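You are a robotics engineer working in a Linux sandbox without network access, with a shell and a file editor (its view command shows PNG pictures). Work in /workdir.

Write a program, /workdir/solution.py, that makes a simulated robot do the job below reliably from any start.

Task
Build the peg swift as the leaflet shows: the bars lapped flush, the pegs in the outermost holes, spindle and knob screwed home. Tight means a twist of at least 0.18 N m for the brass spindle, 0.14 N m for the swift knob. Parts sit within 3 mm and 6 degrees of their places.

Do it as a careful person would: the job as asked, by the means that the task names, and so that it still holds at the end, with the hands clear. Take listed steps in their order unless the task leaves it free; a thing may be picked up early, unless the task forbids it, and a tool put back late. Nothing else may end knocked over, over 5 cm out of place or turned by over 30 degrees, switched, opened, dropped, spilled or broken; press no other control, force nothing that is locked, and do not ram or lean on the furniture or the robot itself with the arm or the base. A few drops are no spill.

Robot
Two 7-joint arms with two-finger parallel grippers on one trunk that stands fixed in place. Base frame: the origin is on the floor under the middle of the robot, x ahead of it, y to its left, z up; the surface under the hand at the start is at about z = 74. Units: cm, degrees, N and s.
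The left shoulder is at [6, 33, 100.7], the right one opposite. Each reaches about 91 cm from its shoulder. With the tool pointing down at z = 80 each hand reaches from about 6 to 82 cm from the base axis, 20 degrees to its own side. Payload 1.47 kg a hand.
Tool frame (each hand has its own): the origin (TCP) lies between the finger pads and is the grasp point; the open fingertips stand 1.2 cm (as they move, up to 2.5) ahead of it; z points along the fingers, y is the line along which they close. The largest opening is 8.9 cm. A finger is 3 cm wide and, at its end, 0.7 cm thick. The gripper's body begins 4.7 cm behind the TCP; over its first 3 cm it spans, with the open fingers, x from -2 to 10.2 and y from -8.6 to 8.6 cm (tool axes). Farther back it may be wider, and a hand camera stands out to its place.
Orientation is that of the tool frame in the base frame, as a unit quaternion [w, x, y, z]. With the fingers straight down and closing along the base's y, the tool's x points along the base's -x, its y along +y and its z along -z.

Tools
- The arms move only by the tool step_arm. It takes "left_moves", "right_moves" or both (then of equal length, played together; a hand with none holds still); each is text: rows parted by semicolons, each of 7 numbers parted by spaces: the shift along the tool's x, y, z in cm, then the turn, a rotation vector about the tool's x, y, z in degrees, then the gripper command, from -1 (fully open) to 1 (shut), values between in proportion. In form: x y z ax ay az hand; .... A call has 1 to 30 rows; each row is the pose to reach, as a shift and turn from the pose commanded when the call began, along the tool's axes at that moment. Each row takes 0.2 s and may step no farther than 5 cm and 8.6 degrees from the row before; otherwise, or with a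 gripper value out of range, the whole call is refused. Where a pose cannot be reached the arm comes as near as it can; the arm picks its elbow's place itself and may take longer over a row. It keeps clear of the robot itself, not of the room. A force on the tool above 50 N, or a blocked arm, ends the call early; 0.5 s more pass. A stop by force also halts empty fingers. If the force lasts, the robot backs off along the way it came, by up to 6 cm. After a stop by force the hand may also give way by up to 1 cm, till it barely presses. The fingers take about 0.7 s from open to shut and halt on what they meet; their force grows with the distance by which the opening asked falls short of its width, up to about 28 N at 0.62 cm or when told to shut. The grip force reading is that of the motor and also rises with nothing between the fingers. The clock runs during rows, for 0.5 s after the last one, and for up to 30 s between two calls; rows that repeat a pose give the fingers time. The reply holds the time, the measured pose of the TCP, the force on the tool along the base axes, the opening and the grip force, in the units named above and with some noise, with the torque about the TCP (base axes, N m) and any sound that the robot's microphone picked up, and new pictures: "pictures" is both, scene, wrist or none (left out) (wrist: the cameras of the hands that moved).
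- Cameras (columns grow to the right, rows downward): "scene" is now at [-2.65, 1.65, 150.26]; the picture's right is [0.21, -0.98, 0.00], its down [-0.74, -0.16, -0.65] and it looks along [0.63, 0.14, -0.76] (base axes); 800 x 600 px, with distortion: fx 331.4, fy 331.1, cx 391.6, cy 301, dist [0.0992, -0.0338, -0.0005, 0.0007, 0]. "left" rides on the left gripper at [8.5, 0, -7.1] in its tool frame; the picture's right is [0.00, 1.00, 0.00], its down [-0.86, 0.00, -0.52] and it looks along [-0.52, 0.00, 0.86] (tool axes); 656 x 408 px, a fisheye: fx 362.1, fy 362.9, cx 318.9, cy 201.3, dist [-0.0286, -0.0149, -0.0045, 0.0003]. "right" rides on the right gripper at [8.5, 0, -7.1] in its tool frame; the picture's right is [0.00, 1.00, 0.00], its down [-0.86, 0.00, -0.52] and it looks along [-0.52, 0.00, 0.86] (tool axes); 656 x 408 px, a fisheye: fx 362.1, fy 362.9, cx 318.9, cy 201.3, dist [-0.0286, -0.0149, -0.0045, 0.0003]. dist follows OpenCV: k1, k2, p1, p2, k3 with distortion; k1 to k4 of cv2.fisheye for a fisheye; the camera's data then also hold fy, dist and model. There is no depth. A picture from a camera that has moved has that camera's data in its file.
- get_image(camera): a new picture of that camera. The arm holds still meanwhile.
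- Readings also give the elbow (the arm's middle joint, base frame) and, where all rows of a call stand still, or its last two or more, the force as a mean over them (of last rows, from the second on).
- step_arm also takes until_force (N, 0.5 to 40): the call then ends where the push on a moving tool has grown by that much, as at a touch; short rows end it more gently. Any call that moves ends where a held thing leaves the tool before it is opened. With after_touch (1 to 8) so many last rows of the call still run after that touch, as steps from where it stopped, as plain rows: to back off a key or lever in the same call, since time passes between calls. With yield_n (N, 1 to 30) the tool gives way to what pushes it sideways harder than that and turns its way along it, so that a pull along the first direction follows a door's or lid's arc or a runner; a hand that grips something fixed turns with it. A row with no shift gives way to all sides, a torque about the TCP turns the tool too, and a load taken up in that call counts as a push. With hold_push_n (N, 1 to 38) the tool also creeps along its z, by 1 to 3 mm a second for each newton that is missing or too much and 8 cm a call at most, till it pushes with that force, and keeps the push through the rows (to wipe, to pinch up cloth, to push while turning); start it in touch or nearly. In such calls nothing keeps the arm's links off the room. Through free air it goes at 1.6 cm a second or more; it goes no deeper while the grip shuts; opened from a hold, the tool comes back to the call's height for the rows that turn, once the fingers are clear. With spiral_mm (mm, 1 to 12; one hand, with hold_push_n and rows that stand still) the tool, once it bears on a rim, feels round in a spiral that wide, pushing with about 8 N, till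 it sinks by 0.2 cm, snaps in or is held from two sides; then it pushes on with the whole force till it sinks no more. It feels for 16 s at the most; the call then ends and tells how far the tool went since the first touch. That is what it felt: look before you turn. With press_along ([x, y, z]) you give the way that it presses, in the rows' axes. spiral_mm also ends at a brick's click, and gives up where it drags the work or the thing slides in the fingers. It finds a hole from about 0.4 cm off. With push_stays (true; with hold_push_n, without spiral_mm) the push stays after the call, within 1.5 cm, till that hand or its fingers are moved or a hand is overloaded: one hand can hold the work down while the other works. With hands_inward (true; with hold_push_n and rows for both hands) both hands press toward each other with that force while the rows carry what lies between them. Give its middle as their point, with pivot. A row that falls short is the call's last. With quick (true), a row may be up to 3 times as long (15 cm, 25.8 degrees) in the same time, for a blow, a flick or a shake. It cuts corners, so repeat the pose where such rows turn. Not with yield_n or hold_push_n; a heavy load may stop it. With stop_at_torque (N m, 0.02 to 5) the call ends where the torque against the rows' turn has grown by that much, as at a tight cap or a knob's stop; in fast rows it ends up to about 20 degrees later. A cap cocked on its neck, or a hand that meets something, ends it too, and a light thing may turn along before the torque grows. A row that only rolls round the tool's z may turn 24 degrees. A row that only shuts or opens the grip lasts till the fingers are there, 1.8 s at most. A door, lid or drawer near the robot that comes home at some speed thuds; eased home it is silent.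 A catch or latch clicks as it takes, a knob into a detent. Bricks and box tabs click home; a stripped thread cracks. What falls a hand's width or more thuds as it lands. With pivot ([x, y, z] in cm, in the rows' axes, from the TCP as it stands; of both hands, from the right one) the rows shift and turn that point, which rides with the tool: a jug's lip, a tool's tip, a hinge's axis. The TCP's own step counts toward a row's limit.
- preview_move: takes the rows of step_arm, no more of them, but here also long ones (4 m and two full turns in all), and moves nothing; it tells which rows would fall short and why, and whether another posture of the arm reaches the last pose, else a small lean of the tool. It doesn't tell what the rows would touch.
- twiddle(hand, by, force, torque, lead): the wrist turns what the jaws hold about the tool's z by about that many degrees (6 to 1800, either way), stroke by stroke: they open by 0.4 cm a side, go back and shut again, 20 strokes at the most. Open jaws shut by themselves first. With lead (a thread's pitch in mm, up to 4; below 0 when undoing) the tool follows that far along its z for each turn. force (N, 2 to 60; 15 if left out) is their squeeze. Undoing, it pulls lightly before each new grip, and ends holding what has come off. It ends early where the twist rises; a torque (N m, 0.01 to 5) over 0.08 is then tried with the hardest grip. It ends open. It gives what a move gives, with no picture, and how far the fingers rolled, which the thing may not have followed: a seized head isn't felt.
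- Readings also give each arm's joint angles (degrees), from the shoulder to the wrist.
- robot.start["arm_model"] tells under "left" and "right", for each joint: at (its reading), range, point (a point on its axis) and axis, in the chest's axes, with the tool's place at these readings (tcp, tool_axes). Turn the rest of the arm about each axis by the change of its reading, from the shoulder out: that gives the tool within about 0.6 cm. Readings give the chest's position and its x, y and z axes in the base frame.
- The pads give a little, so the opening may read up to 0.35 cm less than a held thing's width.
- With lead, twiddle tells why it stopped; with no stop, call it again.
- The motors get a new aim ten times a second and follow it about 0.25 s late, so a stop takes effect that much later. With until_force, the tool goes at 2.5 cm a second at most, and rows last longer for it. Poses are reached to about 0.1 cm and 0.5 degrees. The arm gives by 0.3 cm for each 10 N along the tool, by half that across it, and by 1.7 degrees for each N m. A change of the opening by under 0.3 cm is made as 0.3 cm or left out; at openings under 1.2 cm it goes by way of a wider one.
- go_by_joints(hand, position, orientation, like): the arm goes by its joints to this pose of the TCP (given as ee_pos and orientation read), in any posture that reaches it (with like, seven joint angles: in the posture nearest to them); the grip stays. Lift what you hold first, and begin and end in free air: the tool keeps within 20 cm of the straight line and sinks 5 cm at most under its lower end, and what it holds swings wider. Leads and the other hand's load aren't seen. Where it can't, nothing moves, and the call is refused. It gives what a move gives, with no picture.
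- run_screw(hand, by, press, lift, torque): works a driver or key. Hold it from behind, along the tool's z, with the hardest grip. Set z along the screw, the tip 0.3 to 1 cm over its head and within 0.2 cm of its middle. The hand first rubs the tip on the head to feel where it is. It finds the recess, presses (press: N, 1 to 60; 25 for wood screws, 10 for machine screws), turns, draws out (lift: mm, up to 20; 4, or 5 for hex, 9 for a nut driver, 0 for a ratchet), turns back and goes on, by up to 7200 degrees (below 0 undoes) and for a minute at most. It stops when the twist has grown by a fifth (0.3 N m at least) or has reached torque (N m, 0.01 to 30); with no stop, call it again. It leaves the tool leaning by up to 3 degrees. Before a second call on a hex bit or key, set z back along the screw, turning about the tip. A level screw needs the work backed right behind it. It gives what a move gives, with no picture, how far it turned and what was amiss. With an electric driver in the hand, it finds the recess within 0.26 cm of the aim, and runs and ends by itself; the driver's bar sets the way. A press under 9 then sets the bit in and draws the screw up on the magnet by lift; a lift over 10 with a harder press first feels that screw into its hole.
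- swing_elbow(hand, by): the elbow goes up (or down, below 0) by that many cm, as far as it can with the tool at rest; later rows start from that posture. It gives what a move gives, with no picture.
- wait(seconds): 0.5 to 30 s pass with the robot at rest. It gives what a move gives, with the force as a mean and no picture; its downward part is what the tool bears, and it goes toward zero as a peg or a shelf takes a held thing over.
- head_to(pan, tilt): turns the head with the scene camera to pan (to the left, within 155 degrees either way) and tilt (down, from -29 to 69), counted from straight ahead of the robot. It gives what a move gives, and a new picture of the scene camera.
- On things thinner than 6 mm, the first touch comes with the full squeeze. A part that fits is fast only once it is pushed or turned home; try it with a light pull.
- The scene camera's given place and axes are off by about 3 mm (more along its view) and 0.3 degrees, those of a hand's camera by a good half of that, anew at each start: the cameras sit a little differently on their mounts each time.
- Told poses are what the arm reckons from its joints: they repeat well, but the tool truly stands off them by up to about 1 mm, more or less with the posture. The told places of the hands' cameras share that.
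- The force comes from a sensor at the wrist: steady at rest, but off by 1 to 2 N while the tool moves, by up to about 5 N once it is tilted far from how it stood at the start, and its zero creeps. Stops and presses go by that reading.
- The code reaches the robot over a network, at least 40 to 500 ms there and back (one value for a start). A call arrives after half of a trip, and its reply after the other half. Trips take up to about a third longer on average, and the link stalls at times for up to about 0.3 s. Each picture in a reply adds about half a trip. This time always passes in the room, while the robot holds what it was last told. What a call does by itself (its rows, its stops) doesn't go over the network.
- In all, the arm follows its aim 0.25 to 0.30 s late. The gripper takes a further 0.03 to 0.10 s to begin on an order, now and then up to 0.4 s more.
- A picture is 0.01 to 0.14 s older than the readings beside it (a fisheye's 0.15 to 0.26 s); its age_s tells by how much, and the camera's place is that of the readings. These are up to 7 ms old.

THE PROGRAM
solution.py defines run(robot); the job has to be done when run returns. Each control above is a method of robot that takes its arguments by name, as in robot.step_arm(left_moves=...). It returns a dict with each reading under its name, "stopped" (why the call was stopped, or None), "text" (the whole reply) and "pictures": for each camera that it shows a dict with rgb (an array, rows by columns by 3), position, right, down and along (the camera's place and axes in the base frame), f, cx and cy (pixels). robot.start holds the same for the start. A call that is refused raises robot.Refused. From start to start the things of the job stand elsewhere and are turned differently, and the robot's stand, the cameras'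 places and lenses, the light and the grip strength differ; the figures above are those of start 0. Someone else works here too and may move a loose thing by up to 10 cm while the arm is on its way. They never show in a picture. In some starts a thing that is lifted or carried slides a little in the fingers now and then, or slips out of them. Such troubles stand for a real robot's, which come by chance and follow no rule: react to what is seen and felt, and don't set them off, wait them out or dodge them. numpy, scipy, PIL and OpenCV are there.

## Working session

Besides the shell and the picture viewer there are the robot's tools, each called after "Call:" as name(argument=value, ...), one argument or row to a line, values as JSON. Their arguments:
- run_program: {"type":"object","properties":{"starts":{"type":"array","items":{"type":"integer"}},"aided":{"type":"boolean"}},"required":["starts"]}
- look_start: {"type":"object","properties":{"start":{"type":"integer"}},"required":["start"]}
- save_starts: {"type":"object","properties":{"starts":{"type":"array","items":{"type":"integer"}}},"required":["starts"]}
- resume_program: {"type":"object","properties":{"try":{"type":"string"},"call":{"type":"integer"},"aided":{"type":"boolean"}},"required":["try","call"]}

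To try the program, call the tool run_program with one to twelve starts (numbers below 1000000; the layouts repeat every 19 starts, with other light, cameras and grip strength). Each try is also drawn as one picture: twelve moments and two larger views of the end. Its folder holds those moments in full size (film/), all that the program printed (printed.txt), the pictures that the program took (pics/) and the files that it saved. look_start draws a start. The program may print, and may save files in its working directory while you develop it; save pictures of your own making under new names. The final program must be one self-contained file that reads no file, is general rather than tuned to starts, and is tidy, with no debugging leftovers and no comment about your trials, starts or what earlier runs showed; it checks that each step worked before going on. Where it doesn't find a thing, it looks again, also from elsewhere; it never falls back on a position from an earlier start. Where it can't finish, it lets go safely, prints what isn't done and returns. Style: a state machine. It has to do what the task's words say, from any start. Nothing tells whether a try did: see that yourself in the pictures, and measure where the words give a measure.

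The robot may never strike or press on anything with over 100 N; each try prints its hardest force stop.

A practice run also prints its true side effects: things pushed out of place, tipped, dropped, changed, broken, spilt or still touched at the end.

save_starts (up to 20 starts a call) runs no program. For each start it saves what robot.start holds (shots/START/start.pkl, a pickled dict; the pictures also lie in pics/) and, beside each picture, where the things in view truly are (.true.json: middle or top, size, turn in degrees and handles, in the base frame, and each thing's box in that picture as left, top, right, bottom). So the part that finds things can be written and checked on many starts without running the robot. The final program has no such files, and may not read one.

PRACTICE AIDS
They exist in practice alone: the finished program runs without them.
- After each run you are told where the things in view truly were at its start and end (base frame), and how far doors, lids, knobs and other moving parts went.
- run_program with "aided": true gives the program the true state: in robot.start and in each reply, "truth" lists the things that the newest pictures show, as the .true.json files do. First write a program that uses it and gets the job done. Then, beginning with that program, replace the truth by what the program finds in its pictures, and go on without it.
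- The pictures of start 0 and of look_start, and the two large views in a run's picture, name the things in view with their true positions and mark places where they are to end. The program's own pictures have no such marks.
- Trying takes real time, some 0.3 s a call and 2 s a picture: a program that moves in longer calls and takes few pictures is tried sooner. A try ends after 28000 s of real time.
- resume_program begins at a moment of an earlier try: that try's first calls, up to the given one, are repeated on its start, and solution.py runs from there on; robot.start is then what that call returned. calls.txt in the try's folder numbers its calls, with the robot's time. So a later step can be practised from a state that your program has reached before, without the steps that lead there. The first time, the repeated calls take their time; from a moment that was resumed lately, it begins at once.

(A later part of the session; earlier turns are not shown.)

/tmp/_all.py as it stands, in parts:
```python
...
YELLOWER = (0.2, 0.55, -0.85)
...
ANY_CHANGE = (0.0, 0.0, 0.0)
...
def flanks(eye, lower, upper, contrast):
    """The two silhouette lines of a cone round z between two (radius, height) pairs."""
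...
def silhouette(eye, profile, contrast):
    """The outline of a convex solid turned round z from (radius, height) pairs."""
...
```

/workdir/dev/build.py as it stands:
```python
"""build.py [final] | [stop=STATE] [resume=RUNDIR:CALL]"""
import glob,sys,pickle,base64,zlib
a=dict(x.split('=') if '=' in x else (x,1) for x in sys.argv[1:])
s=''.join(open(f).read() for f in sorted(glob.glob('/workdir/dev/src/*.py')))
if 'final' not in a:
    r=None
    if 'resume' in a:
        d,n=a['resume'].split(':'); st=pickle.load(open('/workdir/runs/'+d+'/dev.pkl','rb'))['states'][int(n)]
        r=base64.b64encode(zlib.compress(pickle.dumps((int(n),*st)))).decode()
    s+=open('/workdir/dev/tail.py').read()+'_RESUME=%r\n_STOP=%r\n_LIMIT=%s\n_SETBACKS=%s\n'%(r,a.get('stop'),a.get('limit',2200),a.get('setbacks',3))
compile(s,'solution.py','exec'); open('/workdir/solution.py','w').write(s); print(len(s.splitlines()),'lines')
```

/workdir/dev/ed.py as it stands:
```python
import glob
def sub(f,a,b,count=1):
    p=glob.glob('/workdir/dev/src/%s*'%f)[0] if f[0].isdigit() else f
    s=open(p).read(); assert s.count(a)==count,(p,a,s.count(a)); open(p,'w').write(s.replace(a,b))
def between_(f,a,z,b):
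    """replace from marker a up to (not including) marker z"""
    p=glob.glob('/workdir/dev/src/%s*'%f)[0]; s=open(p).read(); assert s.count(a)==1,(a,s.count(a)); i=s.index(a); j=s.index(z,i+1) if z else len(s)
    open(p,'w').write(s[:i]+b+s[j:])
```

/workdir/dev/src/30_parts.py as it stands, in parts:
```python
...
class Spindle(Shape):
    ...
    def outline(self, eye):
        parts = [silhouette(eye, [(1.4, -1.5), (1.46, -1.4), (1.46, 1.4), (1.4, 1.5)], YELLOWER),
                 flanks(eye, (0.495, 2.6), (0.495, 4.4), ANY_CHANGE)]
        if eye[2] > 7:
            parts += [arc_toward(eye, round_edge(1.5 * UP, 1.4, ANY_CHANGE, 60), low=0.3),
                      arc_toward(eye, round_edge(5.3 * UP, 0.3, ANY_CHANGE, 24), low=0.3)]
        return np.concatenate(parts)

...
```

```bash
cd /workdir && cat dev/src/40_hand.py dev/src/50_plan.py
```

```text
# ---------------------------------------------------------------- moving a hand

class Setback(Exception):
    """A step did not go as planned; the state machine looks again and retries."""


class Rig:
    """The robot with its latest readings."""

    def __init__(self, robot):
        self.robot = robot
        self.readings = dict(robot.start)

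    def call(self, control, **arguments):
        try:
            reply = getattr(self.robot, control)(**arguments)
        except self.robot.Refused as refusal:
            raise Setback(f"the robot refused {control}: {refusal}") from refusal
        self.readings.update(reply)
        return reply


class Hand:
    """One arm with its gripper and its camera."""

    PARKED = np.array([-47.0, -35.0, 0.0, 143.0, 0.0, 72.0, -98.0])
    WIDEST = 8.9

    def __init__(self, rig, name):
        self.rig, self.name = rig, name
        start = rig.robot.start
        self.chain = Chain(start["arm_model"][name], Pose(np.array(start["chest position"]), np.array(start["chest axes"]).T))
        self.mount = None
        self.asked_opening = self.WIDEST

    def reading(self, what):
        return np.array(self.rig.readings[f"{self.name}_{what}"], float)

    @property
    def pose(self):
        return Pose(self.reading("ee_pos"), Rotation.from_quat(np.roll(self.reading("orientation"), -1)).as_matrix())

    @property
    def joints(self):
        return self.reading("joint angles")

    @property
    def opening(self):
        return float(self.reading("grip_width"))

    def steady(self, what):
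        """The upward part of a force or a torque, as a mean over some readings at rest."""
        return np.mean([self.rig.call("wait", seconds=0.5)[f"{self.name}_{what}"][2] for _ in range(3)])

    def rows(self, poses, start):
        grip = 1 - 2 * self.asked_opening / self.WIDEST
        rows = [(*start.to_local(pose.at), *rotvec(start.axes.T @ pose.axes), grip) for pose in poses]
        return {f"{self.name}_moves": ";".join(" ".join(f"{value:.4f}" for value in row) for row in rows)}

    def play(self, poses, **options):
        """Runs through poses, one a row. Returns why the robot stopped early, or None."""
        for first in range(0, len(poses), 30):
            start = poses[first - 1] if first else self.pose
            stopped = self.rig.call("step_arm", **self.rows(poses[first:first + 30], start), **options)["stopped"]
            if stopped:
                return stopped
        return None

    def follow(self, poses, **options):
        stopped = self.play(between(self.pose, poses[0]) + poses[1:], **options)
        if stopped or np.linalg.norm(self.pose.at - poses[-1].at) > 1.5:
            raise Setback(f"the {self.name} hand did not get through: {stopped or 'out of reach'}")

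    def move(self, pose, step=3.0, **options):
        self.follow(between(self.pose, pose, step), **options)

    def servo(self, pose, point=np.zeros(3), tolerance=0.05):
        """Moves to a pose and corrects till a point of the tool frame stands where it should."""
        self.follow(between(self.pose, pose, 2.0, 5.0) + [pose])
        for _ in range(4):
            miss = pose.to_parent(point) - self.pose.to_parent(point)
            if np.linalg.norm(miss) < tolerance:
                break
            self.play([self.pose.shifted(0.7 * miss)] * 2)

    def feel(self, shift, step=0.1, force=3.0):
        """Moves by a shift till the tool meets something. A stop counts only if a second try gets no farther."""
        goal = self.pose.shifted(shift)
        for attempt in range(5):
            before = self.pose.at
            stopped = self.play(between(self.pose, goal, step), until_force=force)
            if not stopped or (attempt and np.linalg.norm(self.pose.at - before) < 0.15):
                break
        return bool(stopped)

    def open_to(self, opening):
        self.asked_opening = opening
        self.play([self.pose])

    def holds(self, width):
        return self.asked_opening == 0 and -0.45 < self.opening - width < 0.45

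    def roll(self, degrees, step, still=0, **options):
        """Turns about the tool's axis; above zero drives a screw in."""
        start, count = self.pose, math.ceil(abs(degrees) / step)
        poses = [start @ Pose.level(np.zeros(3), degrees * (row + 1) / count) for row in range(count)]
        return self.play(poses + poses[-1:] * still, **options)

    def room_to_roll(self, sense):
        return self.chain.limits[6, 1] - 20 - sense * self.chain.roll_sign * self.joints[6]

    def swing_to(self, joints):
        """Goes by the joints, through free air."""
        if np.abs(joints - self.joints).max() > 4:
            pose = self.chain.forward(joints)[0]
            stopped = self.rig.call("go_by_joints", hand=self.name, position=pose.at.tolist(), like=joints.tolist(),
                                    orientation=np.roll(Rotation.from_matrix(pose.axes).as_quat(), 1).tolist())["stopped"]
            if stopped:
                raise Setback(f"the {self.name} hand did not get through: {stopped}")

    def rise(self, z):
        if self.pose.at[2] < z - 1:
            self.play(between(self.pose, self.pose.shifted(2.5 * UP)))
            self.move(self.chain.raised(self.pose, z))

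    def look(self):
        """A picture from the hand at rest, with its own fingers masked out."""
        reply = self.rig.call("step_arm", **self.rows([self.pose], self.pose), pictures="wrist")
        picture = Picture(reply["pictures"][self.name])
        if self.mount is not None:
            picture.remount(self.mount)
        return picture.without([self.pose.to_parent(corners(box)) for box in finger_boxes(self.opening)])


# ---------------------------------------------------------------- planning

PEGGING_BEARING = -110.0
FINGER_GAPS = (1.0, 0.55)


@dataclasses.dataclass
class Transfer:
    """A way to take a thing and carry it to where the hand looks at its goal."""

    hand: Hand
    grasp: Grasp
    opening: float
    goal: Pose = None
    route: list = None


class Planner:
    """Chooses the site, places to put things aside, grasps and routes."""

    def __init__(self, bench, hands):
        self.bench, self.hands = bench, hands

    @property
    def free_air(self):
        """The height above which the hands may swing about."""
        return self.bench.table_z + 25.0

    def is_clear(self, poses, opening, obstacles, margin, load=None):
        """Whether the hand, and a load given by its shape and its pose in the hand, keep a margin from obstacles."""
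        fingers, body = finger_boxes(opening), np.concatenate([corners(box) for box in BODY_BOXES])
        for tool in poses:
            near = tool.to_local(obstacles[np.linalg.norm(obstacles - tool.at, axis=1) < 34])
            if (box_distance(near, fingers) < margin or box_distance(near, BODY_BOXES) < margin + 0.4
                    or tool.to_parent(body)[:, 2].min() < self.bench.table_z + 0.8
                    or load and box_distance(load[1].to_local(near), load[0].box[None]) < margin):
                return False
        return True

    # -- the site

    def room(self, thing, points, site):
        """How far points of a loose thing lie from the space that the swift needs before that thing is built in."""
        bench = self.bench
        x, y, z = np.moveaxis(site.to_local(points), -1, 0)
        from_feet = -crossed(LOWER_FOOT.length, LOWER_FOOT.width)(x, y)
        from_rotor = np.hypot(x, y) - ROTOR_RADIUS
        if thing in (bench.upper_arm, bench.knob):
            return from_rotor.min(-1) - 1.5
        return np.where(z > 5, from_rotor - 0.5, from_feet - 1.5).min(-1)

    def in_the_way(self, site, slack):
        return [thing for thing in self.bench.parts[1:]
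                if thing.pose and not thing.built and self.room(thing, thing.points, site) < slack]

    def out_of_reach(self):
        """The loose parts that no hand can take in a way that serves to build them in."""
        return [thing for thing in self.bench.parts if thing.pose and not thing.built
                and not any(self.takes(thing, np.zeros((0, 3)), False, self.hands))]

    def choose_site(self):
        """The pose for the lower foot, in reach of both hands, for which the fewest parts have to give way."""
        bench, options = self.bench, []
        for place in lattice(np.arange(46, 72, 1.5), np.arange(-16, 26, 1.5), (bench.table_z,)):
            stretch = max(flat_distance(place, hand.chain.shoulder) for hand in self.hands)
            for yaw in range(0, 90, 15) if stretch < 68 else ():
                site = Pose.level(place, yaw)
                ends = np.concatenate([site.turned(quarter).to_parent(corners(LOWER_FOOT.box)) for quarter in (0, 90)])
                spare = min(bench.depth_on_table(ends).min() - 1.5,
                            *(self.room(thing, thing.points, site) - 1 for thing in bench.known(*bench.parts)))
                if spare > 0:
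                    cost = len(self.in_the_way(site, 1.0)) + 0.06 * max(stretch - 61, 0) + 0.1 * max(3 - spare, 0)
                    options.append((cost, site))
        if not options:
            raise Setback("there is no room for the swift")
        return min(options, key=lambda option: option[0])[1]

    def goals(self, thing):
        """The poses, alike by symmetry, in which a thing may come to rest on the swift."""
        bench = self.bench
        place, yaws = at_height(bench.site.at, bench.table_z + thing.rest), np.arange(0, 360, 20)
        if thing in bench.pegs:
            end = min(bench.free_holes(), key=lambda hole: abs(wrap(hole - PEGGING_BEARING)))
            place = bench.hole(end) + (thing.rest - thing.seat) * UP
        elif thing in bench.feet:
            yaws = bench.site.yaw + 90 * bench.feet.index(thing) + np.array([0, 180])
        elif thing in bench.arms:
            lower = bench.lower_arm.pose.yaw if bench.lower_arm.built else self.first_rotor_yaw()
            yaws = lower + 90 * bench.arms.index(thing) + np.array([0, 180])
        return [Pose.level(place, yaw) for yaw in yaws]

    def first_rotor_yaw(self):
        """The lower arm's yaw from which three quarter turns for the pegs leave least to turn at the end."""
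        return min((PEGGING_BEARING, PEGGING_BEARING + 90), key=lambda yaw: self.left_to_turn(yaw - 270))

    def left_to_turn(self, yaw):
        """The clockwise turn that brings the lower arm from a yaw to where the leaflet shows it."""
        return (yaw - self.bench.site.yaw - 45 + 2.5) % 180 - 2.5

    def suits(self, thing, hand, tool):
        """Whether a hand can do the rest of a step from this pose on the swift."""
        if thing is self.bench.knob:
            joints = hand.chain.posture(tool)
            return joints is not None and hand.chain.roll_sign * joints[6] < 0
        if thing in self.bench.pegs:
            return abs(wrap(tool.yaw - PEGGING_BEARING)) < 75
        return True

    # -- grasps and routes

    def way_down(self, hand, pose):
        """The joints in free air over a pose and the poses down to it, or None."""
        top = hand.chain.raised(pose, self.free_air)
        joints = hand.chain.posture(top)
        return None if joints is None else (joints, between(top, pose))

    @staticmethod
    def hover(hand, tool):
        """Where the hand looks at a thing before it takes it."""
        return hand.chain.raised(tool, tool.at[2] + 8.0)

    def takes(self, thing, obstacles, any_way, hands):
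        """The ways to take a thing, the best first, each with the arm's joints at the grasp."""
        grasps, options = thing.shape.grasps(thing.pose, self.bench.table_z, any_way), []
        for hand, grasp in itertools.product(hands, grasps):
            tool = thing.pose @ grasp.tool
            spare = hand.chain.spare_reach(tool.shifted(2.5 * UP))
            if spare > 1.0:
                facing = abs(wrap(tool.yaw - bearing(hand.chain.shoulder - tool.at)))
                options += [(grasp.cost + 1.5 * narrow + facing / 120 + 0.2 * max(5 - spare, 0)
                             + flat_distance(tool.at, hand.chain.shoulder) / 30, Transfer(hand, grasp, thing.shape.width + 2 * gap))
                            for narrow, gap in enumerate(FINGER_GAPS)]
        for _, transfer in sorted(options, key=lambda option: option[0]):
            hand, tool = transfer.hand, thing.pose @ transfer.grasp.tool
            hover, above = self.hover(hand, tool), tool.shifted(2.5 * UP)
            last = between(hover, above) + between(above, tool)
            if self.is_clear(last[::-1], transfer.opening, obstacles, 0.4):
                way = self.way_down(hand, hover)
                if way and self.is_clear(way[1], transfer.opening, obstacles, 1.0):
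                    joints = hand.chain.follow(way[1] + last, way[0])
                    if joints is not None:
                        yield transfer, joints

    def route(self, hand, joints, start, stops, load, obstacles):
        """The poses that carry a load from the start to the first of the stops; the arm must reach the others too."""
        chain, lifted = hand.chain, start.shifted(2.5 * UP)
        onward = [pose for pair in itertools.pairwise(stops) for pose in between(*pair)]
        for winding in (0, 1, -1):
            if abs(wrap(stops[0].yaw - start.yaw) + 360 * winding) > 300:
                continue
            for lift in (6.0, 11.0, 16.0):
                z = max(start.at[2] + lift, stops[0].at[2])
                first, last = chain.raised(start, z), chain.raised(stops[0], z)
                poses = between(lifted, first) + between(first, last, winding=winding) + between(last, stops[0])
                if lift == 6.0 and chain.follow([lifted] + poses + onward, joints) is None:
                    break
                if self.is_clear(poses, load[0].width, obstacles, 1.0, load):
                    if chain.follow([lifted] + poses + onward, joints) is not None:
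                        return [lifted] + poses
                    break
        return None

    @staticmethod
    def viewpoint(hand, thing, place):
        """Where the hand looks at its load and the swift, given its pose with the load in place."""
        ahead, aside, up = thing.shape.view
        left = heading(place.yaw + 90)
        return place.shifted(ahead * heading(place.yaw) + math.copysign(aside, left @ (hand.chain.shoulder - place.at)) * left
                             + (thing.entry - thing.rest + up) * UP)

    def complete(self, thing, transfer, joints, goals, obstacles, aside):
        """The transfer with a goal and a route, or None. aside: the goals are places on the bare table."""
        hand, held = transfer.hand, transfer.grasp.held
        start = thing.pose @ transfer.grasp.tool
        places = [(goal @ held.inverse(), goal) for goal in goals]
        tried = 0
        for place, goal in sorted(places, key=lambda entry: abs(wrap(entry[0].yaw - bearing(hand.chain.shoulder - entry[0].at)))
                                  + 0.3 * abs(wrap(entry[0].yaw - start.yaw))):
            over = place.shifted((1.5 if aside else thing.entry - thing.rest) * UP)
            stops = [place.shifted(4 * UP) if aside else self.viewpoint(hand, thing, place), over, place]
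            if (min(map(hand.chain.spare_reach, stops)) > 1.0 and (aside or self.suits(thing, hand, place))
                    and self.is_clear(stops[1:], thing.shape.width + 2 * FINGER_GAPS[1], obstacles, 0.1)):
                route = self.route(hand, joints, start, stops, (thing.shape, held), obstacles)
                if route:
                    return dataclasses.replace(transfer, goal=goal, route=route)
                tried += 1
                if tried == 10:
                    break
        return None

    def to_swift(self, thing, hands=None, ignored=()):
        """A transfer that builds a thing in, or None."""
        obstacles, goals = self.bench.obstacles(thing, *ignored), self.goals(thing)
        for transfer, joints in itertools.islice(self.takes(thing, obstacles, False, hands or self.hands), 10):
            transfer = self.complete(thing, transfer, joints, goals, obstacles, aside=False)
            if transfer:
                return transfer
        return None

    def free_places(self, thing):
        """Resting poses clear of the swift and of all else, the handiest first and no two nearly alike."""
        bench, shape, options = self.bench, thing.shape, []
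        others = spatial.KDTree(bench.obstacles(thing)[:, :2])
        places = lattice(np.arange(42, 82, 2.0), np.arange(-58, 66, 2.0), (0,))
        stretch = np.min([flat_distance(places, hand.chain.shoulder) for hand in self.hands], 0)
        for turned in (0,) if thing in (bench.washer, bench.knob) else range(-165, 181, 15):
            pose = bench.resting(shape, (0, 0), thing.pose.yaw + turned)
            points = places[:, None] + pose.to_parent(shape.skin[::len(shape.skin) // 20 | 1])
            gaps = others.query(points[..., :2], distance_upper_bound=8)[0].min(1).clip(max=7)
            free = (gaps > 3.5) & (bench.depth_on_table(points).min(1) > 2) & (self.room(thing, points, bench.site) > 2.5)
            costs = flat_distance(places, thing.pose.at) + abs(turned) / 8 + 3 * (stretch - 60).clip(0) - 2 * gaps
            options += [(cost, pose.shifted(place)) for cost, place in zip(costs[free], places[free])]
        offered = []
        for _, pose in sorted(options, key=lambda option: option[0]):
            if all(flat_distance(pose.at, other.at) + abs(wrap(pose.yaw - other.yaw)) / 4 > 7 for other in offered):
                offered.append(pose)
                yield pose

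    def aside(self, thing):
        """A transfer to a free place from which the thing can be built in, or None."""
        obstacles, old = self.bench.obstacles(thing), thing.pose
        takes = list(itertools.islice(self.takes(thing, obstacles, True, self.hands), 8))
        ignored = self.in_the_way(self.bench.site, 1.0) + [bar for bar in self.bench.feet[:1] if not bar.built]
        for pose in itertools.islice(self.free_places(thing), 40 if takes else 0):
            try:
                thing.pose = pose
                handy = self.to_swift(thing, ignored=ignored)
            finally:
                thing.pose = old
            goals = [pose.turned(yaw) for yaw in range(0, 360, 30)] if thing in (self.bench.washer, self.bench.knob) else [pose]
            for transfer, joints in takes if handy else ():
                transfer = self.complete(thing, transfer, joints, goals, obstacles, aside=True)
                if transfer:
                    return transfer
        return None
```

```bash
cd /workdir && cat dev/src/35_survey.py; ls runs | tail -8
```

```text
# ---------------------------------------------------------------- surveying the table

class TopView:
    """A picture laid flat on a level plane, as tints against the colour of the table top."""

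    CELL = 0.25
    CORNER = np.array([28.0, -90.0])
    GRID = np.moveaxis(np.indices((360, 760)), 0, -1) * CELL + CORNER
    MIDDLE = (np.abs(GRID - (65, 5)) < (18, 55)).all(-1)

    def __init__(self, picture, z):
        self.picture, self.z = picture, z
        pixels = picture.project(np.dstack([self.GRID, np.full(self.GRID.shape[:2], z)]))
        self.open = picture.shows(pixels).astype(np.float32)
        tints = self.tints_at(pixels)
        self.table_tint = np.median(tints[(self.open > 0) & self.MIDDLE], 0)
        tints -= self.table_tint
        self.bare = self.open * (np.abs(tints) < (0.55, 0.08, 0.1)).all(-1)
        shading = cv2.blur(tints * self.bare[..., None], (81, 81)) / (cv2.blur(self.bare, (81, 81))[..., None] + 1e-3)
        self.tints = tints - shading

    def tints_at(self, pixels):
        red, green, blue = np.moveaxis(np.log(self.picture.sample(pixels) + 8), -1, 0)
        return np.stack([(red + green + blue) / 3, red - green, green - blue], -1)

    @staticmethod
    def likeness(tints, tint, spread):
        return np.exp(-0.5 * (((tints - tint) / spread) ** 4).sum(-1)).astype(np.float32)

    def like(self, tint, spread=(0.35, 0.12, 0.17)):
        """How much each cell that is still open looks like a tint, from 0 to 1."""
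        return self.likeness(self.tints, tint, spread) * self.open

    def on_level(self, place, z):
        """Where the line of sight through a place of this view meets another level."""
        eye = self.picture.camera.at
        return eye + (at_height(place, self.z) - eye) * (z - eye[2]) / (self.z - eye[2])

    def cover(self, points):
        """Closes the cells that a convex solid hides or takes up."""
        eye = self.picture.camera.at
        points = points[points[:, 2] < eye[2] - 3]
        flat = eye + (points - eye) * (self.z - eye[2]) / (points[:, 2:] - eye[2])
        hull = cv2.convexHull(((flat[:, :2] - self.CORNER) / self.CELL).round().astype(np.int32)[:, ::-1].copy())
        cv2.fillConvexPoly(self.open, hull, 0)
        cv2.polylines(self.open, [hull], True, 0, 3)

    def table_top(self):
        """The places of all bare table top that hangs together with the middle of the view."""
        solid = cv2.morphologyEx(self.bare.astype(np.uint8), cv2.MORPH_OPEN, np.ones((9, 9), np.uint8))
        patches = cv2.connectedComponents(solid)[1]
        return self.GRID[np.isin(patches, patches[self.MIDDLE & (solid > 0)])]

    def match(self, likeness, inside, size, yaws, allowed):
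        """The score, place and yaw at which a footprint best covers alike cells with unlike cells round it.

        inside(x, y) is the depth within the footprint, below zero outside; allowed marks where it may lie.
        """
        rows, columns = (np.flatnonzero(allowed.any(axis)) for axis in (1, 0))
        half = round(size / self.CELL)
        window = tuple(slice(max(cells[0] - half, 0), cells[-1] + half + 1) for cells in (rows, columns))
        offsets = (np.moveaxis(np.indices((2 * half + 1,) * 2), 0, -1) - half) * self.CELL
        best = (-1.0, None, None)
        for yaw in yaws:
            depth = inside(*np.moveaxis(offsets @ turn(UP, yaw)[:2, :2], -1, 0))
            core, ring = np.clip(depth / self.CELL + 0.5, 0, 1), (depth < -0.5) & (depth > -1.7)
            kernel = (core / core.sum() - 0.6 * ring / ring.sum()).astype(np.float32)
            scores = cv2.filter2D(likeness[window], -1, kernel, borderType=cv2.BORDER_CONSTANT) * allowed[window]
            cell = np.unravel_index(scores.argmax(), scores.shape)
            if scores[cell] > best[0]:
                best = (float(scores[cell]), self.GRID[window][cell], float(yaw))
        return best

    def near(self, point, distance):
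        return np.linalg.norm(self.GRID - point[:2], axis=-1) < distance

    def notch_score(self, bar, pose):
        """How plainly the steps of an upward notch show across a bar's top."""
        xs = np.arange(-9, 9.01, 0.2)
        points = pose.to_parent(lattice(xs, np.linspace(-0.4, 0.4, 7) * bar.width, (bar.top,)))
        light = self.tints_at(self.picture.project(points))[:, 0].reshape(len(xs), -1)
        steps = np.abs(light[4:] - light[:-4])[:, (0, 1, -2, -1)].mean(1)
        return steps[np.abs(xs[2:-2]) < 3.2].mean() - np.median(steps)

    def pin_score(self, pose):
        """How plainly the end of the steel pin shows if the spindle lies at this pose."""
        pin = pose.to_parent(lattice((0,), (-1, 0, 1), np.arange(3.9, 5.3, 0.25)))
        left, middle, right = self.tints_at(self.picture.project(pin)).sum(1).reshape(3, -1)
        return (middle - np.maximum(left, right)).clip(0, 0.4).mean()

    def peg_score(self, seat):
        """How much the picture looks like a peg standing on a seat, from 0 to 1."""
        shafts = seat + lattice((-0.5, 0, 0.5), np.linspace(-0.7, 0.7, 5), np.linspace(4, 8.5, 10)).reshape(-1, 10, 3)
        tints = self.tints_at(self.picture.project(shafts)) - self.table_tint
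        return self.likeness(tints, Peg.tint, (0.45, 0.12, 0.12)).mean(1).max()


def oblong(length, width):
    return lambda x, y: np.minimum(length / 2 - np.abs(x), width / 2 - np.abs(y))


def crossed(length, width):
    return lambda x, y: np.maximum(oblong(length, width)(x, y), oblong(length, width)(y, x))


def disc(radius):
    return lambda x, y: radius - np.hypot(x, y)


class Bench:
    """What is known about the table and the things on it."""

    LEAST_SCORE = 0.3

    def __init__(self, table_z):
        self.table_z = table_z
        self.table_edges = None
        self.planned_site = None
        self.lower_foot = Thing("lower foot", LOWER_FOOT, 1.0, 0.0, 0.0)
        self.upper_foot = Thing("upper foot", UPPER_FOOT, 2.5, 0.0, 0.0)
        self.spindle = Thing("spindle", Spindle(), 5.75, 4.0, 3.65)
        self.washer = Thing("washer", Washer(), 9.6, 5.17, 5.17)
        self.lower_arm = Thing("lower arm", LOWER_ARM, 9.6, 6.2, 6.2)
        self.upper_arm = Thing("upper arm", UPPER_ARM, 9.6, 6.2, 6.2)
        self.knob = Thing("knob", Knob(), 9.7, 8.9, 8.27)
        self.pegs = [Thing(f"peg {number}", Peg(), 9.9, 8.6, 7.98) for number in range(1, 5)]
        self.rack = Thing("peg block", Rack())
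        self.leaflet = Thing("leaflet", Leaflet())
        self.feet, self.arms = [self.lower_foot, self.upper_foot], [self.lower_arm, self.upper_arm]
        self.parts = [*self.feet, self.spindle, self.washer, *self.arms, self.knob]
        self.things = [*self.parts, *self.pegs, self.rack, self.leaflet]

    @property
    def site(self):
        """The pose of the swift's lower foot, planned or real."""
        return self.lower_foot.pose if self.lower_foot.built else self.planned_site

    def known(self, *left_out):
        return [thing for thing in self.things if thing.pose is not None and thing not in left_out]

    def missing(self):
        return [thing for thing in self.things if thing.pose is None]

    def obstacles(self, *left_out):
        return np.concatenate([thing.points for thing in self.known(*left_out)])

    def depth_on_table(self, points):
        """How far points lie inside the table's edge."""
        return -(points[..., :2] @ self.table_edges[:, :2].T + self.table_edges[:, 2]).max(-1)

    def resting(self, shape, place, yaw):
        return Pose.level(at_height(place, self.table_z), yaw) @ shape.resting

    def shift_all(self, shift):
        for thing in self.known():
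            thing.pose = thing.pose.shifted(shift)

    def move_swift(self, motion):
        for thing in self.things:
            if thing.built:
                thing.pose = motion @ thing.pose

    def turn_rotor(self, degrees):
        for thing in self.arms + self.pegs:
            if thing.built:
                thing.pose = thing.pose.turned(degrees, self.site.at)

    def free_holes(self):
        """The bearings of the outermost holes that have no peg yet."""
        taken = [bearing(peg.pose.at - self.site.at) for peg in self.pegs if peg.built]
        return [end for end in self.lower_arm.pose.yaw + np.arange(0, 360, 90)
                if all(abs(wrap(end - other)) > 45 for other in taken)]

    def hole(self, end):
        return at_height(self.site.at + PEG_RADIUS * heading(end), self.lower_arm.pose.at[2] + LOWER_ARM.top)

    def survey(self, picture):
        """Finds all loose things anew in a picture of the whole table."""
        view = TopView(picture, self.table_z + 1.0)
        if self.table_edges is None:
            self.table_edges = spatial.ConvexHull(view.table_top()).equations
        spindle = self.spindle.pose
        for thing in self.things:
            if not thing.built:
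                thing.pose = None
        if self.lower_foot.built:
            self.follow_swift(view)
        self.find_missing(view)
        if spindle and self.spindle.pose and flat_distance(spindle.at, self.spindle.pose.at) < 1.2:
            self.spindle.pose = spindle

    def follow_swift(self, view):
        """Notices if the begun swift has been pushed elsewhere."""
        old = self.site
        footprint = (crossed if self.upper_foot.built else oblong)(28.4, 4.6)
        score, place, yaw = view.match(view.like(FOOT_TINT), footprint, 17, old.yaw + np.arange(-42, 43, 2),
                                       view.near(old.at, 14))
        if score > self.LEAST_SCORE and (flat_distance(old.at[:2], place) > 2 or abs(yaw - old.yaw) > 6):
            self.move_swift(Pose.level(at_height(place, old.at[2]), yaw) @ old.inverse())

    def find_missing(self, view):
        """Looks for the things whose place is not known, the large ones first."""
        for thing in self.known():
            view.cover(thing.points)
        on_table = self.depth_on_table(view.GRID) > 1.0
        for things, finder in (([self.leaflet], self.find_leaflet), ([self.rack], self.find_rack),
                               (self.pegs, self.find_pegs), (self.arms, self.find_bars), (self.feet, self.find_bars),
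                               ([self.washer], self.find_disc), ([self.spindle], self.find_spindle),
                               ([self.knob], self.find_disc)):
            missing = [thing for thing in things if thing.pose is None]
            if missing:
                finder(view, missing, on_table)
            for thing in missing:
                if thing.pose is not None:
                    view.cover(thing.points)

    def find_leaflet(self, view, things, allowed):
        paper = view.like(Leaflet.tint, (0.3, 0.08, 0.1))
        score, place, yaw = view.match(paper, lambda x, y: np.where(x < 2, np.minimum(x + 1, 21 - np.abs(y)), -9), 24,
                                       np.arange(-45, 46, 1.5), allowed)
        if score > 0.5:
            things[0].pose = self.resting(things[0].shape, place, yaw)

    def find_rack(self, view, things, allowed):
        wood = np.maximum(view.like(Rack.tint, (0.4, 0.14, 0.14)), 0.5 * view.like(Peg.tint, (0.3, 0.1, 0.1)))
        score, place, yaw = view.match(wood, oblong(17.6, 12.6), 13, np.arange(0, 180, 2), allowed)
        if score > self.LEAST_SCORE:
            things[0].pose = max((self.resting(things[0].shape, place, yaw + flip) for flip in (0, 180)),
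                                 key=lambda pose: sum(view.peg_score(seat) for seat in pose.to_parent(Rack.seats)))

    def find_pegs(self, view, pegs, _allowed):
        if self.rack.pose is None:
            return
        taken = [peg.pose.at for peg in self.pegs if peg.pose is not None]
        seats = [(view.peg_score(seat), seat) for seat in self.rack.pose.to_parent(Rack.seats)
                 if all(flat_distance(seat, other) > 2 for other in taken)]
        for peg, (score, seat) in zip(pegs, sorted(seats, key=lambda entry: -entry[0])):
            if score > self.LEAST_SCORE:
                peg.pose = Pose(seat)

    def find_bars(self, view, bars, allowed):
        shape, found = bars[0].shape, []
        footprint, size = oblong(shape.length + 0.3, shape.width + 0.6), shape.length / 2 + 3
        for _ in bars:
            wood = view.like(shape.tint)
            score, place, yaw = view.match(wood, footprint, size, np.arange(0, 180, 3), allowed)
            if score > self.LEAST_SCORE:
                _, place, yaw = view.match(wood, footprint, size, yaw + np.arange(-2, 2.1, 0.5), view.near(place, 2))
                found.append(self.resting(shape, place, yaw))
                view.cover(found[-1].to_parent(shape.skin))
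        if len(found) == len(bars):
            for bar, pose in zip(bars, sorted(found, key=lambda pose: -view.notch_score(shape, pose))):
                bar.pose = pose

    def find_disc(self, view, things, allowed):
        shape = things[0].shape
        score, place, _ = view.match(view.like(shape.tint, (0.45, 0.1, 0.12)), disc(shape.width / 2), 4, (0,), allowed)
        if score > self.LEAST_SCORE:
            things[0].pose = self.resting(shape, view.on_level(place, self.table_z + shape.box[1, 2] / 2), 0)

    def find_spindle(self, view, things, allowed):
        shape = things[0].shape
        score, place, _ = view.match(view.like(shape.tint, (0.9, 0.16, 0.4)), disc(1.6), 4, (0,), allowed)
        if score > self.LEAST_SCORE:
            place = view.on_level(place, self.table_z + shape.resting.at[2])
            things[0].pose = max((self.resting(shape, place, yaw) for yaw in range(0, 360, 4)), key=view.pin_score)
020_start8
021_start8
022_start8
023_start8
024_start8
025_start8
026_start8
027_start8
```

```bash
cd /workdir && python - <<'E'
exec(open('/workdir/dev/ed.py').read())
sub('30','''        parts = [silhouette(eye, [(1.4, -1.5), (1.46, -1.4), (1.46, 1.4), (1.4, 1.5)], YELLOWER),
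                 flanks(eye, (0.495, 2.6), (0.495, 4.4), ANY_CHANGE)]
''','''        pin = flanks(eye, (0.495, 2.6), (0.495, 4.4 if eye[2] > 4 else 5.0), ANY_CHANGE)
        unhidden = (pin[:, 0, 2] - 1.5) * math.hypot(eye[0], eye[1]) > 1.6 * (pin[:, 0, 2] - eye[2])
        parts = [silhouette(eye, [(1.4, -1.5), (1.46, -1.4), (1.46, 1.4), (1.4, 1.5)], YELLOWER), pin[unhidden]]
''')
E
python dev/build.py
```

```text
1958 lines
```

Call:
run_program(
  starts=[0,3,8,11,14],
)

```text
start 0: the program ran to its end; ended at 558 s after 298 calls; force stops 0; side effects: none; picture: runs/028_start0/film.png
truly, at the start (base frame, cm): 
truly, at the end (base frame, cm): lower swift foot middle [59.4, 8.0, 75.1], turned -165.0 degrees; swift cross foot middle [59.4, 8.0, 75.1], turned -75.0 degrees; nylon spacer middle [54.1, -2.0, 74.5], turned -144.0 degrees; swift arm middle [47.9, 31.3, 74.9], turned -91.0 degrees; swift arm middle [70.0, 54.1, 74.9], turned -90.0 degrees; swift peg middle [63.2, -16.5, 80.0], turned -72.0 degrees; swift peg middle [69.9, -14.4, 80.0], turned -72.0 degrees; swift peg middle [65.0, -22.2, 80.0], turned -72.0 degrees; swift peg middle [71.7, -20.1, 80.0], turned -72.0 degrees; brass spindle middle [59.4, 8.0, 79.2], turned 166.0 degrees; swift knob middle [57.2, -31.3, 75.1], turned 1.0 degrees
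[169] feel left False tcp [62.72 47.96 76.71]
   [172] take upper foot left at [62.94 52.41 74.04] yaw -93 open 4.00 held [4.39 0.   2.64] goal [59.5   8.   74.03]
   [175] fit in_hand/check_load share 0.66 [-0.    0.05  0.01  0.02 -0.01  0.26] -> [54.57  6.69 79.03] -75.3
   [175] fit locate_bars/locate_feet share 1.00 [-0.08 -0.02 -0.02 -0.15] -> [59.42  7.98 74.01] 14.9
   [175] fit locate_bars/locate_feet share 0.99 [ 0.22 -0.02 -0.02 -0.15] -> [59.42  7.98 74.01] 14.9
   [180] feel left True tcp [58.33 12.27 76.68] load z -0.00
   [183] fit rise_of/f share 0.92 [ 0.01  0.06  0.12 -0.12] -> [59.43  8.04 74.05] -75.3
   [183] rise_of upper foot 0.02
Done: lapping the upper foot over it.
== SPINDLE at call 186
   [187] survey t 342 cpu 41 missing []
   [191] fit locate/take share 0.81 [-0.04 -0.01 -0.01 -0.28] -> [ 66.38 -37.87  75.5 ] -55.8
   [195] feel right False tcp [ 67.   -38.69  77.1 ]
   [198] take spindle right at [ 66.38 -37.87  75.5 ] yaw -236 open 2.88 held [-0.18 -0.    1.87] goal [59.42  7.98 78.03]
   [201] fit in_hand/check_load share 0.60 [-0.04 -0.04  0.14  0.03  1.69  0.51] -> [56.66  4.54 82.35] -0.2
   [201] fit locate_bars/locate_feet share 0.98 [ 0.05  0.09 -0.01 -0.11] -> [59.47  8.07 74.  ] 14.7
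   [201] fit locate_bars/locate_feet share 0.98 [ 0.05  0.09 -0.01 -0.11] -> [59.47  8.07 74.  ] 14.7
   [206] feel right True tcp [57.81  8.03 79.51] load z 4.40
   [209] fit in_hand/check_load share 0.37 [-0.26 -0.07  0.1   0.06  1.28  1.13] -> [56.78  4.68 82.19] -0.3
   [209] fit locate_bars/locate_feet share 0.93 [-0.15  0.06 -0.    0.1 ] -> [59.32  8.13 74.  ] 14.8
   [209] fit locate_bars/locate_feet share 0.93 [-0.15  0.06 -0.    0.1 ] -> [59.32  8.13 74.  ] 14.8
   [217] feel right True tcp [57.71  8.03 79.55] load z 4.17
   [220] fit rise_of/f share 0.26 [-0.01 -0.07  0.16  0.  ] -> [59.31  8.06 78.39] 0.0
While standing the spindle in the feet: the spindle does not show on the swift.
== SPINDLE at call 223
   [260] survey t 481 cpu 47 missing []
While standing the spindle in the feet: the spindle is in the way.
== SPINDLE at call 260
   [297] survey t 557 cpu 52 missing []
While standing the spindle in the feet: the spindle is in the way.
Not done: standing the spindle in the feet; screwing the spindle home; putting on the washer; putting on the lower arm; lapping the upper arm over it; starting the knob on its thread; screwing the knob home; setting the pegs in the outermost holes; turning the arms as the leaflet shows them.

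start 3: the program ran to its end; ended at 1415 s after 811 calls; force stops 0; side effects: sw peg1 on the floor; picture: runs/028_start3/film.png
truly, at the start (base frame, cm): 
truly, at the end (base frame, cm): lower swift foot middle [56.1, 1.8, 75.1], turned -135.0 degrees; swift cross foot middle [56.0, 1.8, 75.1], turned 135.0 degrees; swift arm middle [56.0, 1.7, 81.1], turned -110.0 degrees; swift arm middle [56.0, 1.8, 81.1], turned -20.0 degrees; swift peg middle [36.9, -90.6, 1.4], turned 79.0 degrees; swift peg middle [67.1, -42.0, 80.0], turned -96.0 degrees; swift peg middle [59.5, -47.2, 80.0], turned -96.0 degrees; swift peg middle [66.4, -47.9, 80.0], turned -96.0 degrees; swift knob middle [56.1, 1.8, 83.2], turned -90.0 degrees
0.06  1.1  -0.  ] -> [ 51.25 -19.79  86.  ] 20.0
   [716] fit locate_bars/locate_swift share 0.85 [-0.   -0.09 -0.03  0.44] -> [55.99  1.76 80.22] 70.2
   [716] fit locate_bars/locate_swift share 0.85 [-0.    0.21 -0.03  0.44] -> [55.99  1.76 80.22] 70.2
   [721] feel right False tcp [ 49.29 -16.18  90.4 ] load z 8.09
   [724] fit in_hand/check_load share 0.84 [ 0.02  0.01 -0.03  0.12  0.23 -0.02] -> [ 51.28 -19.74  86.04] 20.2
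   [724] fit locate_bars/locate_swift share 0.68 [ 0.06  0.02 -0.02  0.24] -> [56.05  1.78 80.23] 70.4
   [724] fit locate_bars/locate_swift share 0.68 [ 0.06  0.02 -0.02  0.24] -> [56.05  1.78 80.23] 70.4
   [732] feel right True tcp [ 49.5  -16.15  90.98] load z 8.70
   [735] steady contact_force 0.000 j7 2 z 16.94
   [743] push_peg_home L [59.83 11.84 83.8 ] [-2.95  0.83  9.14] R [-0.94 -0.24 14.84] rise 0.59
   [746] fit rise_of/f share 0.15 [ 0.   -0.02 -0.15  0.  ] -> [ 49.68 -16.14  82.98] 20.0
While setting the pegs in the outermost holes: the peg 4 does not show on the swift.
== PEGS at call 753
   [754] survey t 1334 cpu 74 missing []
   [757] fit locate_bars/locate_swift share 0.99 [ 0.05 -0.09 -0.04 -0.19] -> [56.1   1.69 80.2 ] 70.2
   [757] fit locate_bars/locate_swift share 0.99 [ 0.05 -0.09 -0.04 -0.19] -> [56.1   1.69 80.2 ] 70.2
   [762] fit locate_bars/locate_swift share 0.98 [-0.02  0.05 -0.01 -0.  ] -> [56.08  1.74 80.24] 70.2
   [762] fit locate_bars/locate_swift share 0.98 [-0.02 -0.25 -0.01 -0.  ] -> [56.08  1.74 80.24] 70.2
   [766] feel left False tcp [59.79 12.09 83.02]
   [773] fit locate/take share 0.10 [ 0.19 -0.12  0.   -0.  ] -> [ 62.61 -41.62  76.35] -0.0
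While setting the pegs in the outermost holes: the peg 3 is not where it was.
== PEGS at call 780
   [781] survey t 1374 cpu 77 missing []
   [784] fit locate_bars/locate_swift share 0.99 [ 0.03 -0.03 -0.04  0.23] -> [56.11  1.7  80.2 ] 70.2
   [784] fit locate_bars/locate_swift share 0.99 [ 0.03 -0.03 -0.04  0.23] -> [56.11  1.7  80.2 ] 70.2
   [789] fit locate_bars/locate_swift share 0.97 [-0.04  0.01 -0.01  0.05] -> [56.07  1.71 80.23] 70.3
   [789] fit locate_bars/locate_swift share 0.97 [-0.04  0.01 -0.01  0.05] -> [56.07  1.71 80.23] 70.3
   [795] feel left False tcp [59.72 12.06 83.04]
   [803] fit locate/take share 0.11 [0.21 0.1  0.   0.  ] -> [ 62.63 -41.68  76.35] 0.0
While setting the pegs in the outermost holes: the peg 1 is not where it was.
Not done: setting the pegs in the outermost holes; turning the arms as the leaflet shows them.

start 8: the program ran to its end; ended at 974 s after 522 calls; force stops 1, the hardest at 50 N; side effects: none; picture: runs/028_start8/film.png
truly, at the start (base frame, cm): 
truly, at the end (base frame, cm): lower swift foot middle [55.4, -1.0, 75.1], turned -136.0 degrees; swift cross foot middle [55.3, -1.0, 75.1], turned -46.0 degrees; swift arm middle [55.3, -1.0, 81.1], turned -109.0 degrees; swift arm middle [55.4, -1.0, 81.1], turned 161.0 degrees; swift peg middle [69.0, -26.4, 80.0], turned -97.0 degrees; swift peg middle [75.9, -27.2, 80.0], turned -97.0 degrees; swift peg middle [68.3, -32.4, 80.0], turned -97.0 degrees; swift peg middle [75.2, -33.2, 80.0], turned -97.0 degrees; brass spindle middle [55.4, -1.0, 78.8], turned -171.0 degrees; swift knob middle [55.4, -1.0, 83.8], turned -86.0 degrees
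ate_feet share 0.95 [-0.02  0.05 -0.01  0.01] -> [55.6  -0.65 73.98] 42.5
   [446] feel left True tcp [54.   -4.88 83.29] load z 6.22
   [449] fit rise_of/f share 0.88 [ 0.02  0.03  0.08 -0.44] -> [55.62 -0.62 80.22] 69.6
   [449] rise_of lower arm -0.02
Done: putting on the lower arm.
== UPPER_ARM at call 452
   [453] survey t 841 cpu 50 missing []
   [457] fit locate/take share 1.00 [-0.04  0.06  0.01  0.24] -> [54.07 45.89 74.05] -269.3
   [461] feel left False tcp [54.14 41.53 76.8 ]
   [466] take upper arm left at [54.07 45.89 74.05] yaw -89 open 3.60 held [4.42 0.   2.76] goal [55.6  -0.65 80.24]
   [469] fit in_hand/check_load share 0.73 [-0.05  0.04  0.06  0.07 -0.12  0.09] -> [57.15  4.05 86.01] -20.1
   [469] fit locate_bars/locate_swift share 0.86 [-0.01 -0.06 -0.04 -0.44] -> [55.59 -0.71 80.2 ] 69.6
   [469] fit locate_bars/locate_swift share 0.86 [-0.01 -0.06 -0.04 -0.44] -> [55.59 -0.71 80.2 ] 69.6
   [478] feel left True tcp [51.49  0.85 82.97] load z 6.12
   [481] fit rise_of/f share 0.95 [ 0.02 -0.02  0.15  0.07] -> [55.61 -0.73 80.19] -20.4
   [481] rise_of upper arm -0.05
Done: lapping the upper arm over it.
== KNOB at call 484
   [485] survey t 901 cpu 52 missing []
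   [489] fit locate/take share 0.98 [-0.05 -0.09  0.01 -0.05] -> [ 59.64 -28.68  74.05] -0.0
   [497] feel right False tcp [ 59.67 -28.66  76.78]
   [500] take knob right at [ 59.64 -28.68  74.05] yaw -40 open 3.13 held [0.04 0.   2.74] goal [55.59 -0.71 82.94]
   [503] fit in_hand/check_load share 1.00 [ 0.17 -0.01 -0.25 -0.03 -0.62 -0.  ] -> [51.87 -3.8  85.44] -99.8
   [503] fit locate_bars/locate_swift share 0.77 [ 0.04  0.   -0.02  0.15] -> [55.63 -0.71 80.22] 69.7
   [503] fit locate_bars/locate_swift share 0.77 [ 0.04  0.   -0.02  0.15] -> [55.63 -0.71 80.22] 69.7
   [507] feel right True tcp [55.47 -0.85 85.55] load z 9.02
   [513] feel right True tcp [55.49 -0.82 85.5 ] load z 8.97
   [516] fit rise_of/f share 0.47 [-0.07  0.02 -0.08  0.  ] -> [55.55 -0.7  82.46] -260.0
   [516] rise_of knob -0.48
While starting the knob on its thread: the knob stands -0.5 cm off its height.
== KNOB at call 519
   [520] survey t 967 cpu 55 missing []
While starting the knob on its thread: the knob is in the way.
== KNOB at call 520
   [521] survey t 970 cpu 57 missing []
While starting the knob on its thread: the knob is in the way.
Not done: starting the knob on its thread; screwing the knob home; setting the pegs in the outermost holes; turning the arms as the leaflet shows them.

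start 11: the program ran to its end; ended at 1419 s after 847 calls; force stops 0; side effects: none; picture: runs/028_start11/film.png
truly, at the start (base frame, cm): 
truly, at the end (base frame, cm): lower swift foot middle [59.5, 1.3, 75.1], turned -135.0 degrees; swift cross foot middle [59.5, 1.3, 75.1], turned 135.0 degrees; swift arm middle [59.4, 1.2, 81.1], turned 70.0 degrees; swift arm middle [59.4, 1.3, 81.1], turned -20.0 degrees; swift peg middle [66.2, -12.5, 74.9], turned 91.0 degrees; swift peg middle [69.2, -22.2, 80.0], turned -91.0 degrees; swift peg middle [62.1, -28.0, 80.0], turned -91.0 degrees; swift peg middle [69.1, -28.2, 80.0], turned -91.0 degrees; swift knob middle [59.5, 1.3, 83.2], turned -39.0 degrees
0.01  0.07 -0.  ] -> [ 51.83 -12.69  86.01] -0.1
   [744] fit locate_bars/locate_swift share 0.84 [ 0.02  0.01 -0.07  0.11] -> [59.47  1.18 80.2 ] 69.9
   [744] fit locate_bars/locate_swift share 0.84 [ 0.02  0.01 -0.07  0.11] -> [59.47  1.18 80.2 ] 69.9
   [751] feel right False tcp [ 52.69 -16.69  90.57] load z 8.16
   [754] fit in_hand/check_load share 0.83 [ 0.   -0.01  0.01  0.01  1.53  0.01] -> [ 51.99 -12.51  86.03] 0.0
   [754] fit locate_bars/locate_swift share 0.86 [-0.01  0.01 -0.08 -0.04] -> [59.47  1.19 80.19] 69.8
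   [754] fit locate_bars/locate_swift share 0.86 [-0.01  0.01 -0.08 -0.04] -> [59.47  1.19 80.19] 69.8
   [765] feel right True tcp [ 52.54 -16.84  91.26] load z 8.85
   [768] steady contact_force 1.600 j7 -0 z 17.19
   [776] push_peg_home L [63.29 11.41 83.93] [-1.53  1.52  8.61] R [-0.2   0.84 15.96] rise 0.63
   [779] fit rise_of/f share 0.10 [0.   0.02 0.17 0.  ] -> [ 52.91 -16.62  83.22] 0.0
While setting the pegs in the outermost holes: the peg 4 does not show on the swift.
== PEGS at call 786
   [787] survey t 1329 cpu 69 missing []
   [790] fit locate_bars/locate_swift share 1.00 [-0.02  0.02 -0.04 -0.34] -> [59.45  1.21 80.23] 69.5
   [790] fit locate_bars/locate_swift share 1.00 [-0.02  0.02 -0.04 -0.34] -> [59.45  1.21 80.23] 69.5
   [795] fit locate_bars/locate_swift share 1.00 [-0.02 -0.03 -0.03  0.03] -> [59.43  1.19 80.24] 69.5
   [795] fit locate_bars/locate_swift share 1.00 [-0.02 -0.03 -0.03  0.03] -> [59.43  1.19 80.24] 69.5
   [800] feel left False tcp [63.25 11.5  83.03]
   [809] fit locate/take share 0.08 [ 0.19  0.05  0.   -0.  ] -> [ 64.75 -21.6   76.37] -0.0
While setting the pegs in the outermost holes: the peg 2 is not where it was.
== PEGS at call 816
   [817] survey t 1374 cpu 71 missing []
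   [820] fit locate_bars/locate_swift share 1.00 [-0.05  0.03 -0.05 -0.26] -> [59.38  1.22 80.22] 69.7
   [820] fit locate_bars/locate_swift share 1.00 [-0.05 -0.27 -0.05 -0.26] -> [59.38  1.22 80.22] 69.7
   [825] fit locate_bars/locate_swift share 0.97 [-0.01 -0.04 -0.02  0.06] -> [59.37  1.18 80.25] 69.8
   [825] fit locate_bars/locate_swift share 0.97 [-0.01 -0.04 -0.02  0.06] -> [59.37  1.18 80.25] 69.8
   [828] feel left False tcp [63.19 11.53 83.05]
   [839] fit locate/take share 0.08 [ 0.2   0.07  0.   -0.  ] -> [ 64.76 -21.58  76.37] -0.0
While setting the pegs in the outermost holes: the peg 3 is not where it was.
Not done: setting the pegs in the outermost holes; turning the arms as the leaflet shows them.

start 14: the program ran to its end; ended at 1608 s after 954 calls; force stops 0; side effects: none; picture: runs/028_start14/film.png
truly, at the start (base frame, cm): 
truly, at the end (base frame, cm): lower swift foot middle [59.5, 0.1, 75.1], turned -163.0 degrees; swift cross foot middle [59.5, 0.1, 75.1], turned -73.0 degrees; swift arm middle [59.5, 0.1, 81.1], turned -20.0 degrees; swift arm middle [59.4, 0.1, 81.1], turned -110.0 degrees; swift peg middle [48.4, -8.3, 74.9], turned -48.0 degrees; swift peg middle [56.6, -28.8, 80.0], turned -102.0 degrees; swift peg middle [48.5, -33.3, 80.0], turned -102.0 degrees; swift peg middle [55.4, -34.7, 80.0], turned -102.0 degrees; swift knob middle [59.5, 0.1, 83.2], turned 170.0 degrees; peg block middle [53.1, -28.6, 75.2], turned -102.0 degrees
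-13.77  86.2 ] 19.8
   [856] fit locate_bars/locate_swift share 0.84 [ 0.05  0.   -0.04 -0.06] -> [59.51  0.08 80.23] -200.2
   [856] fit locate_bars/locate_swift share 0.84 [ 0.05  0.   -0.04 -0.06] -> [59.51  0.08 80.23] -200.2
   [860] feel right False tcp [ 52.79 -17.75  90.44] load z 8.19
   [863] fit in_hand/check_load share 0.81 [ 0.04 -0.01 -0.01  0.04 -0.01 -0.01] -> [ 52.16 -13.75  86.34] 19.8
   [863] fit locate_bars/locate_swift share 0.76 [ 0.02  0.01 -0.03  0.03] -> [59.52  0.09 80.24] -200.1
   [863] fit locate_bars/locate_swift share 0.76 [ 0.02  0.01 -0.03  0.03] -> [59.52  0.09 80.24] -200.1
   [869] feel right True tcp [ 52.57 -17.85  90.99] load z 8.75
   [872] steady contact_force 2.067 j7 -0 z 16.92
   [881] push_peg_home L [63.37 10.35 83.85] [-2.2   0.08 10.73] R [-0.57  0.47 16.89] rise 0.47
   [884] fit rise_of/f share 0.11 [-0.01  0.03 -0.06 -0.  ] -> [ 52.98 -17.72  82.99] 20.0
While setting the pegs in the outermost holes: the peg 4 does not show on the swift.
== PEGS at call 891
   [892] survey t 1520 cpu 91 missing []
   [895] fit locate_bars/locate_swift share 0.99 [-0.04  0.05 -0.05 -0.08] -> [59.49  0.14 80.22] -200.2
   [895] fit locate_bars/locate_swift share 0.99 [-0.04  0.05 -0.05 -0.08] -> [59.49  0.14 80.22] -200.2
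   [900] fit locate_bars/locate_swift share 0.99 [-0.03 -0.02 -0.    0.01] -> [59.46  0.13 80.26] -200.2
   [900] fit locate_bars/locate_swift share 0.99 [-0.03 -0.02 -0.    0.01] -> [59.46  0.13 80.26] -200.2
   [906] feel left False tcp [63.21 10.48 83.01]
   [913] fit locate/take share 0.15 [-0.21  0.03  0.   -0.  ] -> [ 50.98 -27.27  76.37] -0.0
While setting the pegs in the outermost holes: the peg 4 is not where it was.
== PEGS at call 920
   [921] survey t 1562 cpu 93 missing []
   [924] fit locate_bars/locate_swift share 0.99 [-0.   -0.01 -0.02 -0.11] -> [59.46  0.12 80.25] -200.1
   [924] fit locate_bars/locate_swift share 0.99 [-0.   -0.01 -0.02 -0.11] -> [59.46  0.12 80.25] -200.1
   [929] fit locate_bars/locate_swift share 1.00 [-0.01 -0.05 -0.01 -0.02] -> [59.44  0.07 80.26] -200.1
   [929] fit locate_bars/locate_swift share 1.00 [-0.01 -0.05 -0.01 -0.02] -> [59.44  0.07 80.26] -200.1
   [935] feel left False tcp [63.23 10.39 83.01]
   [946] fit locate/take share 0.15 [-0.14  0.06  0.    0.  ] -> [ 51.05 -27.24  76.37] 0.0
While setting the pegs in the outermost holes: the peg 3 is not where it was.
Not done: setting the pegs in the outermost holes; turning the arms as the leaflet shows them.
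```

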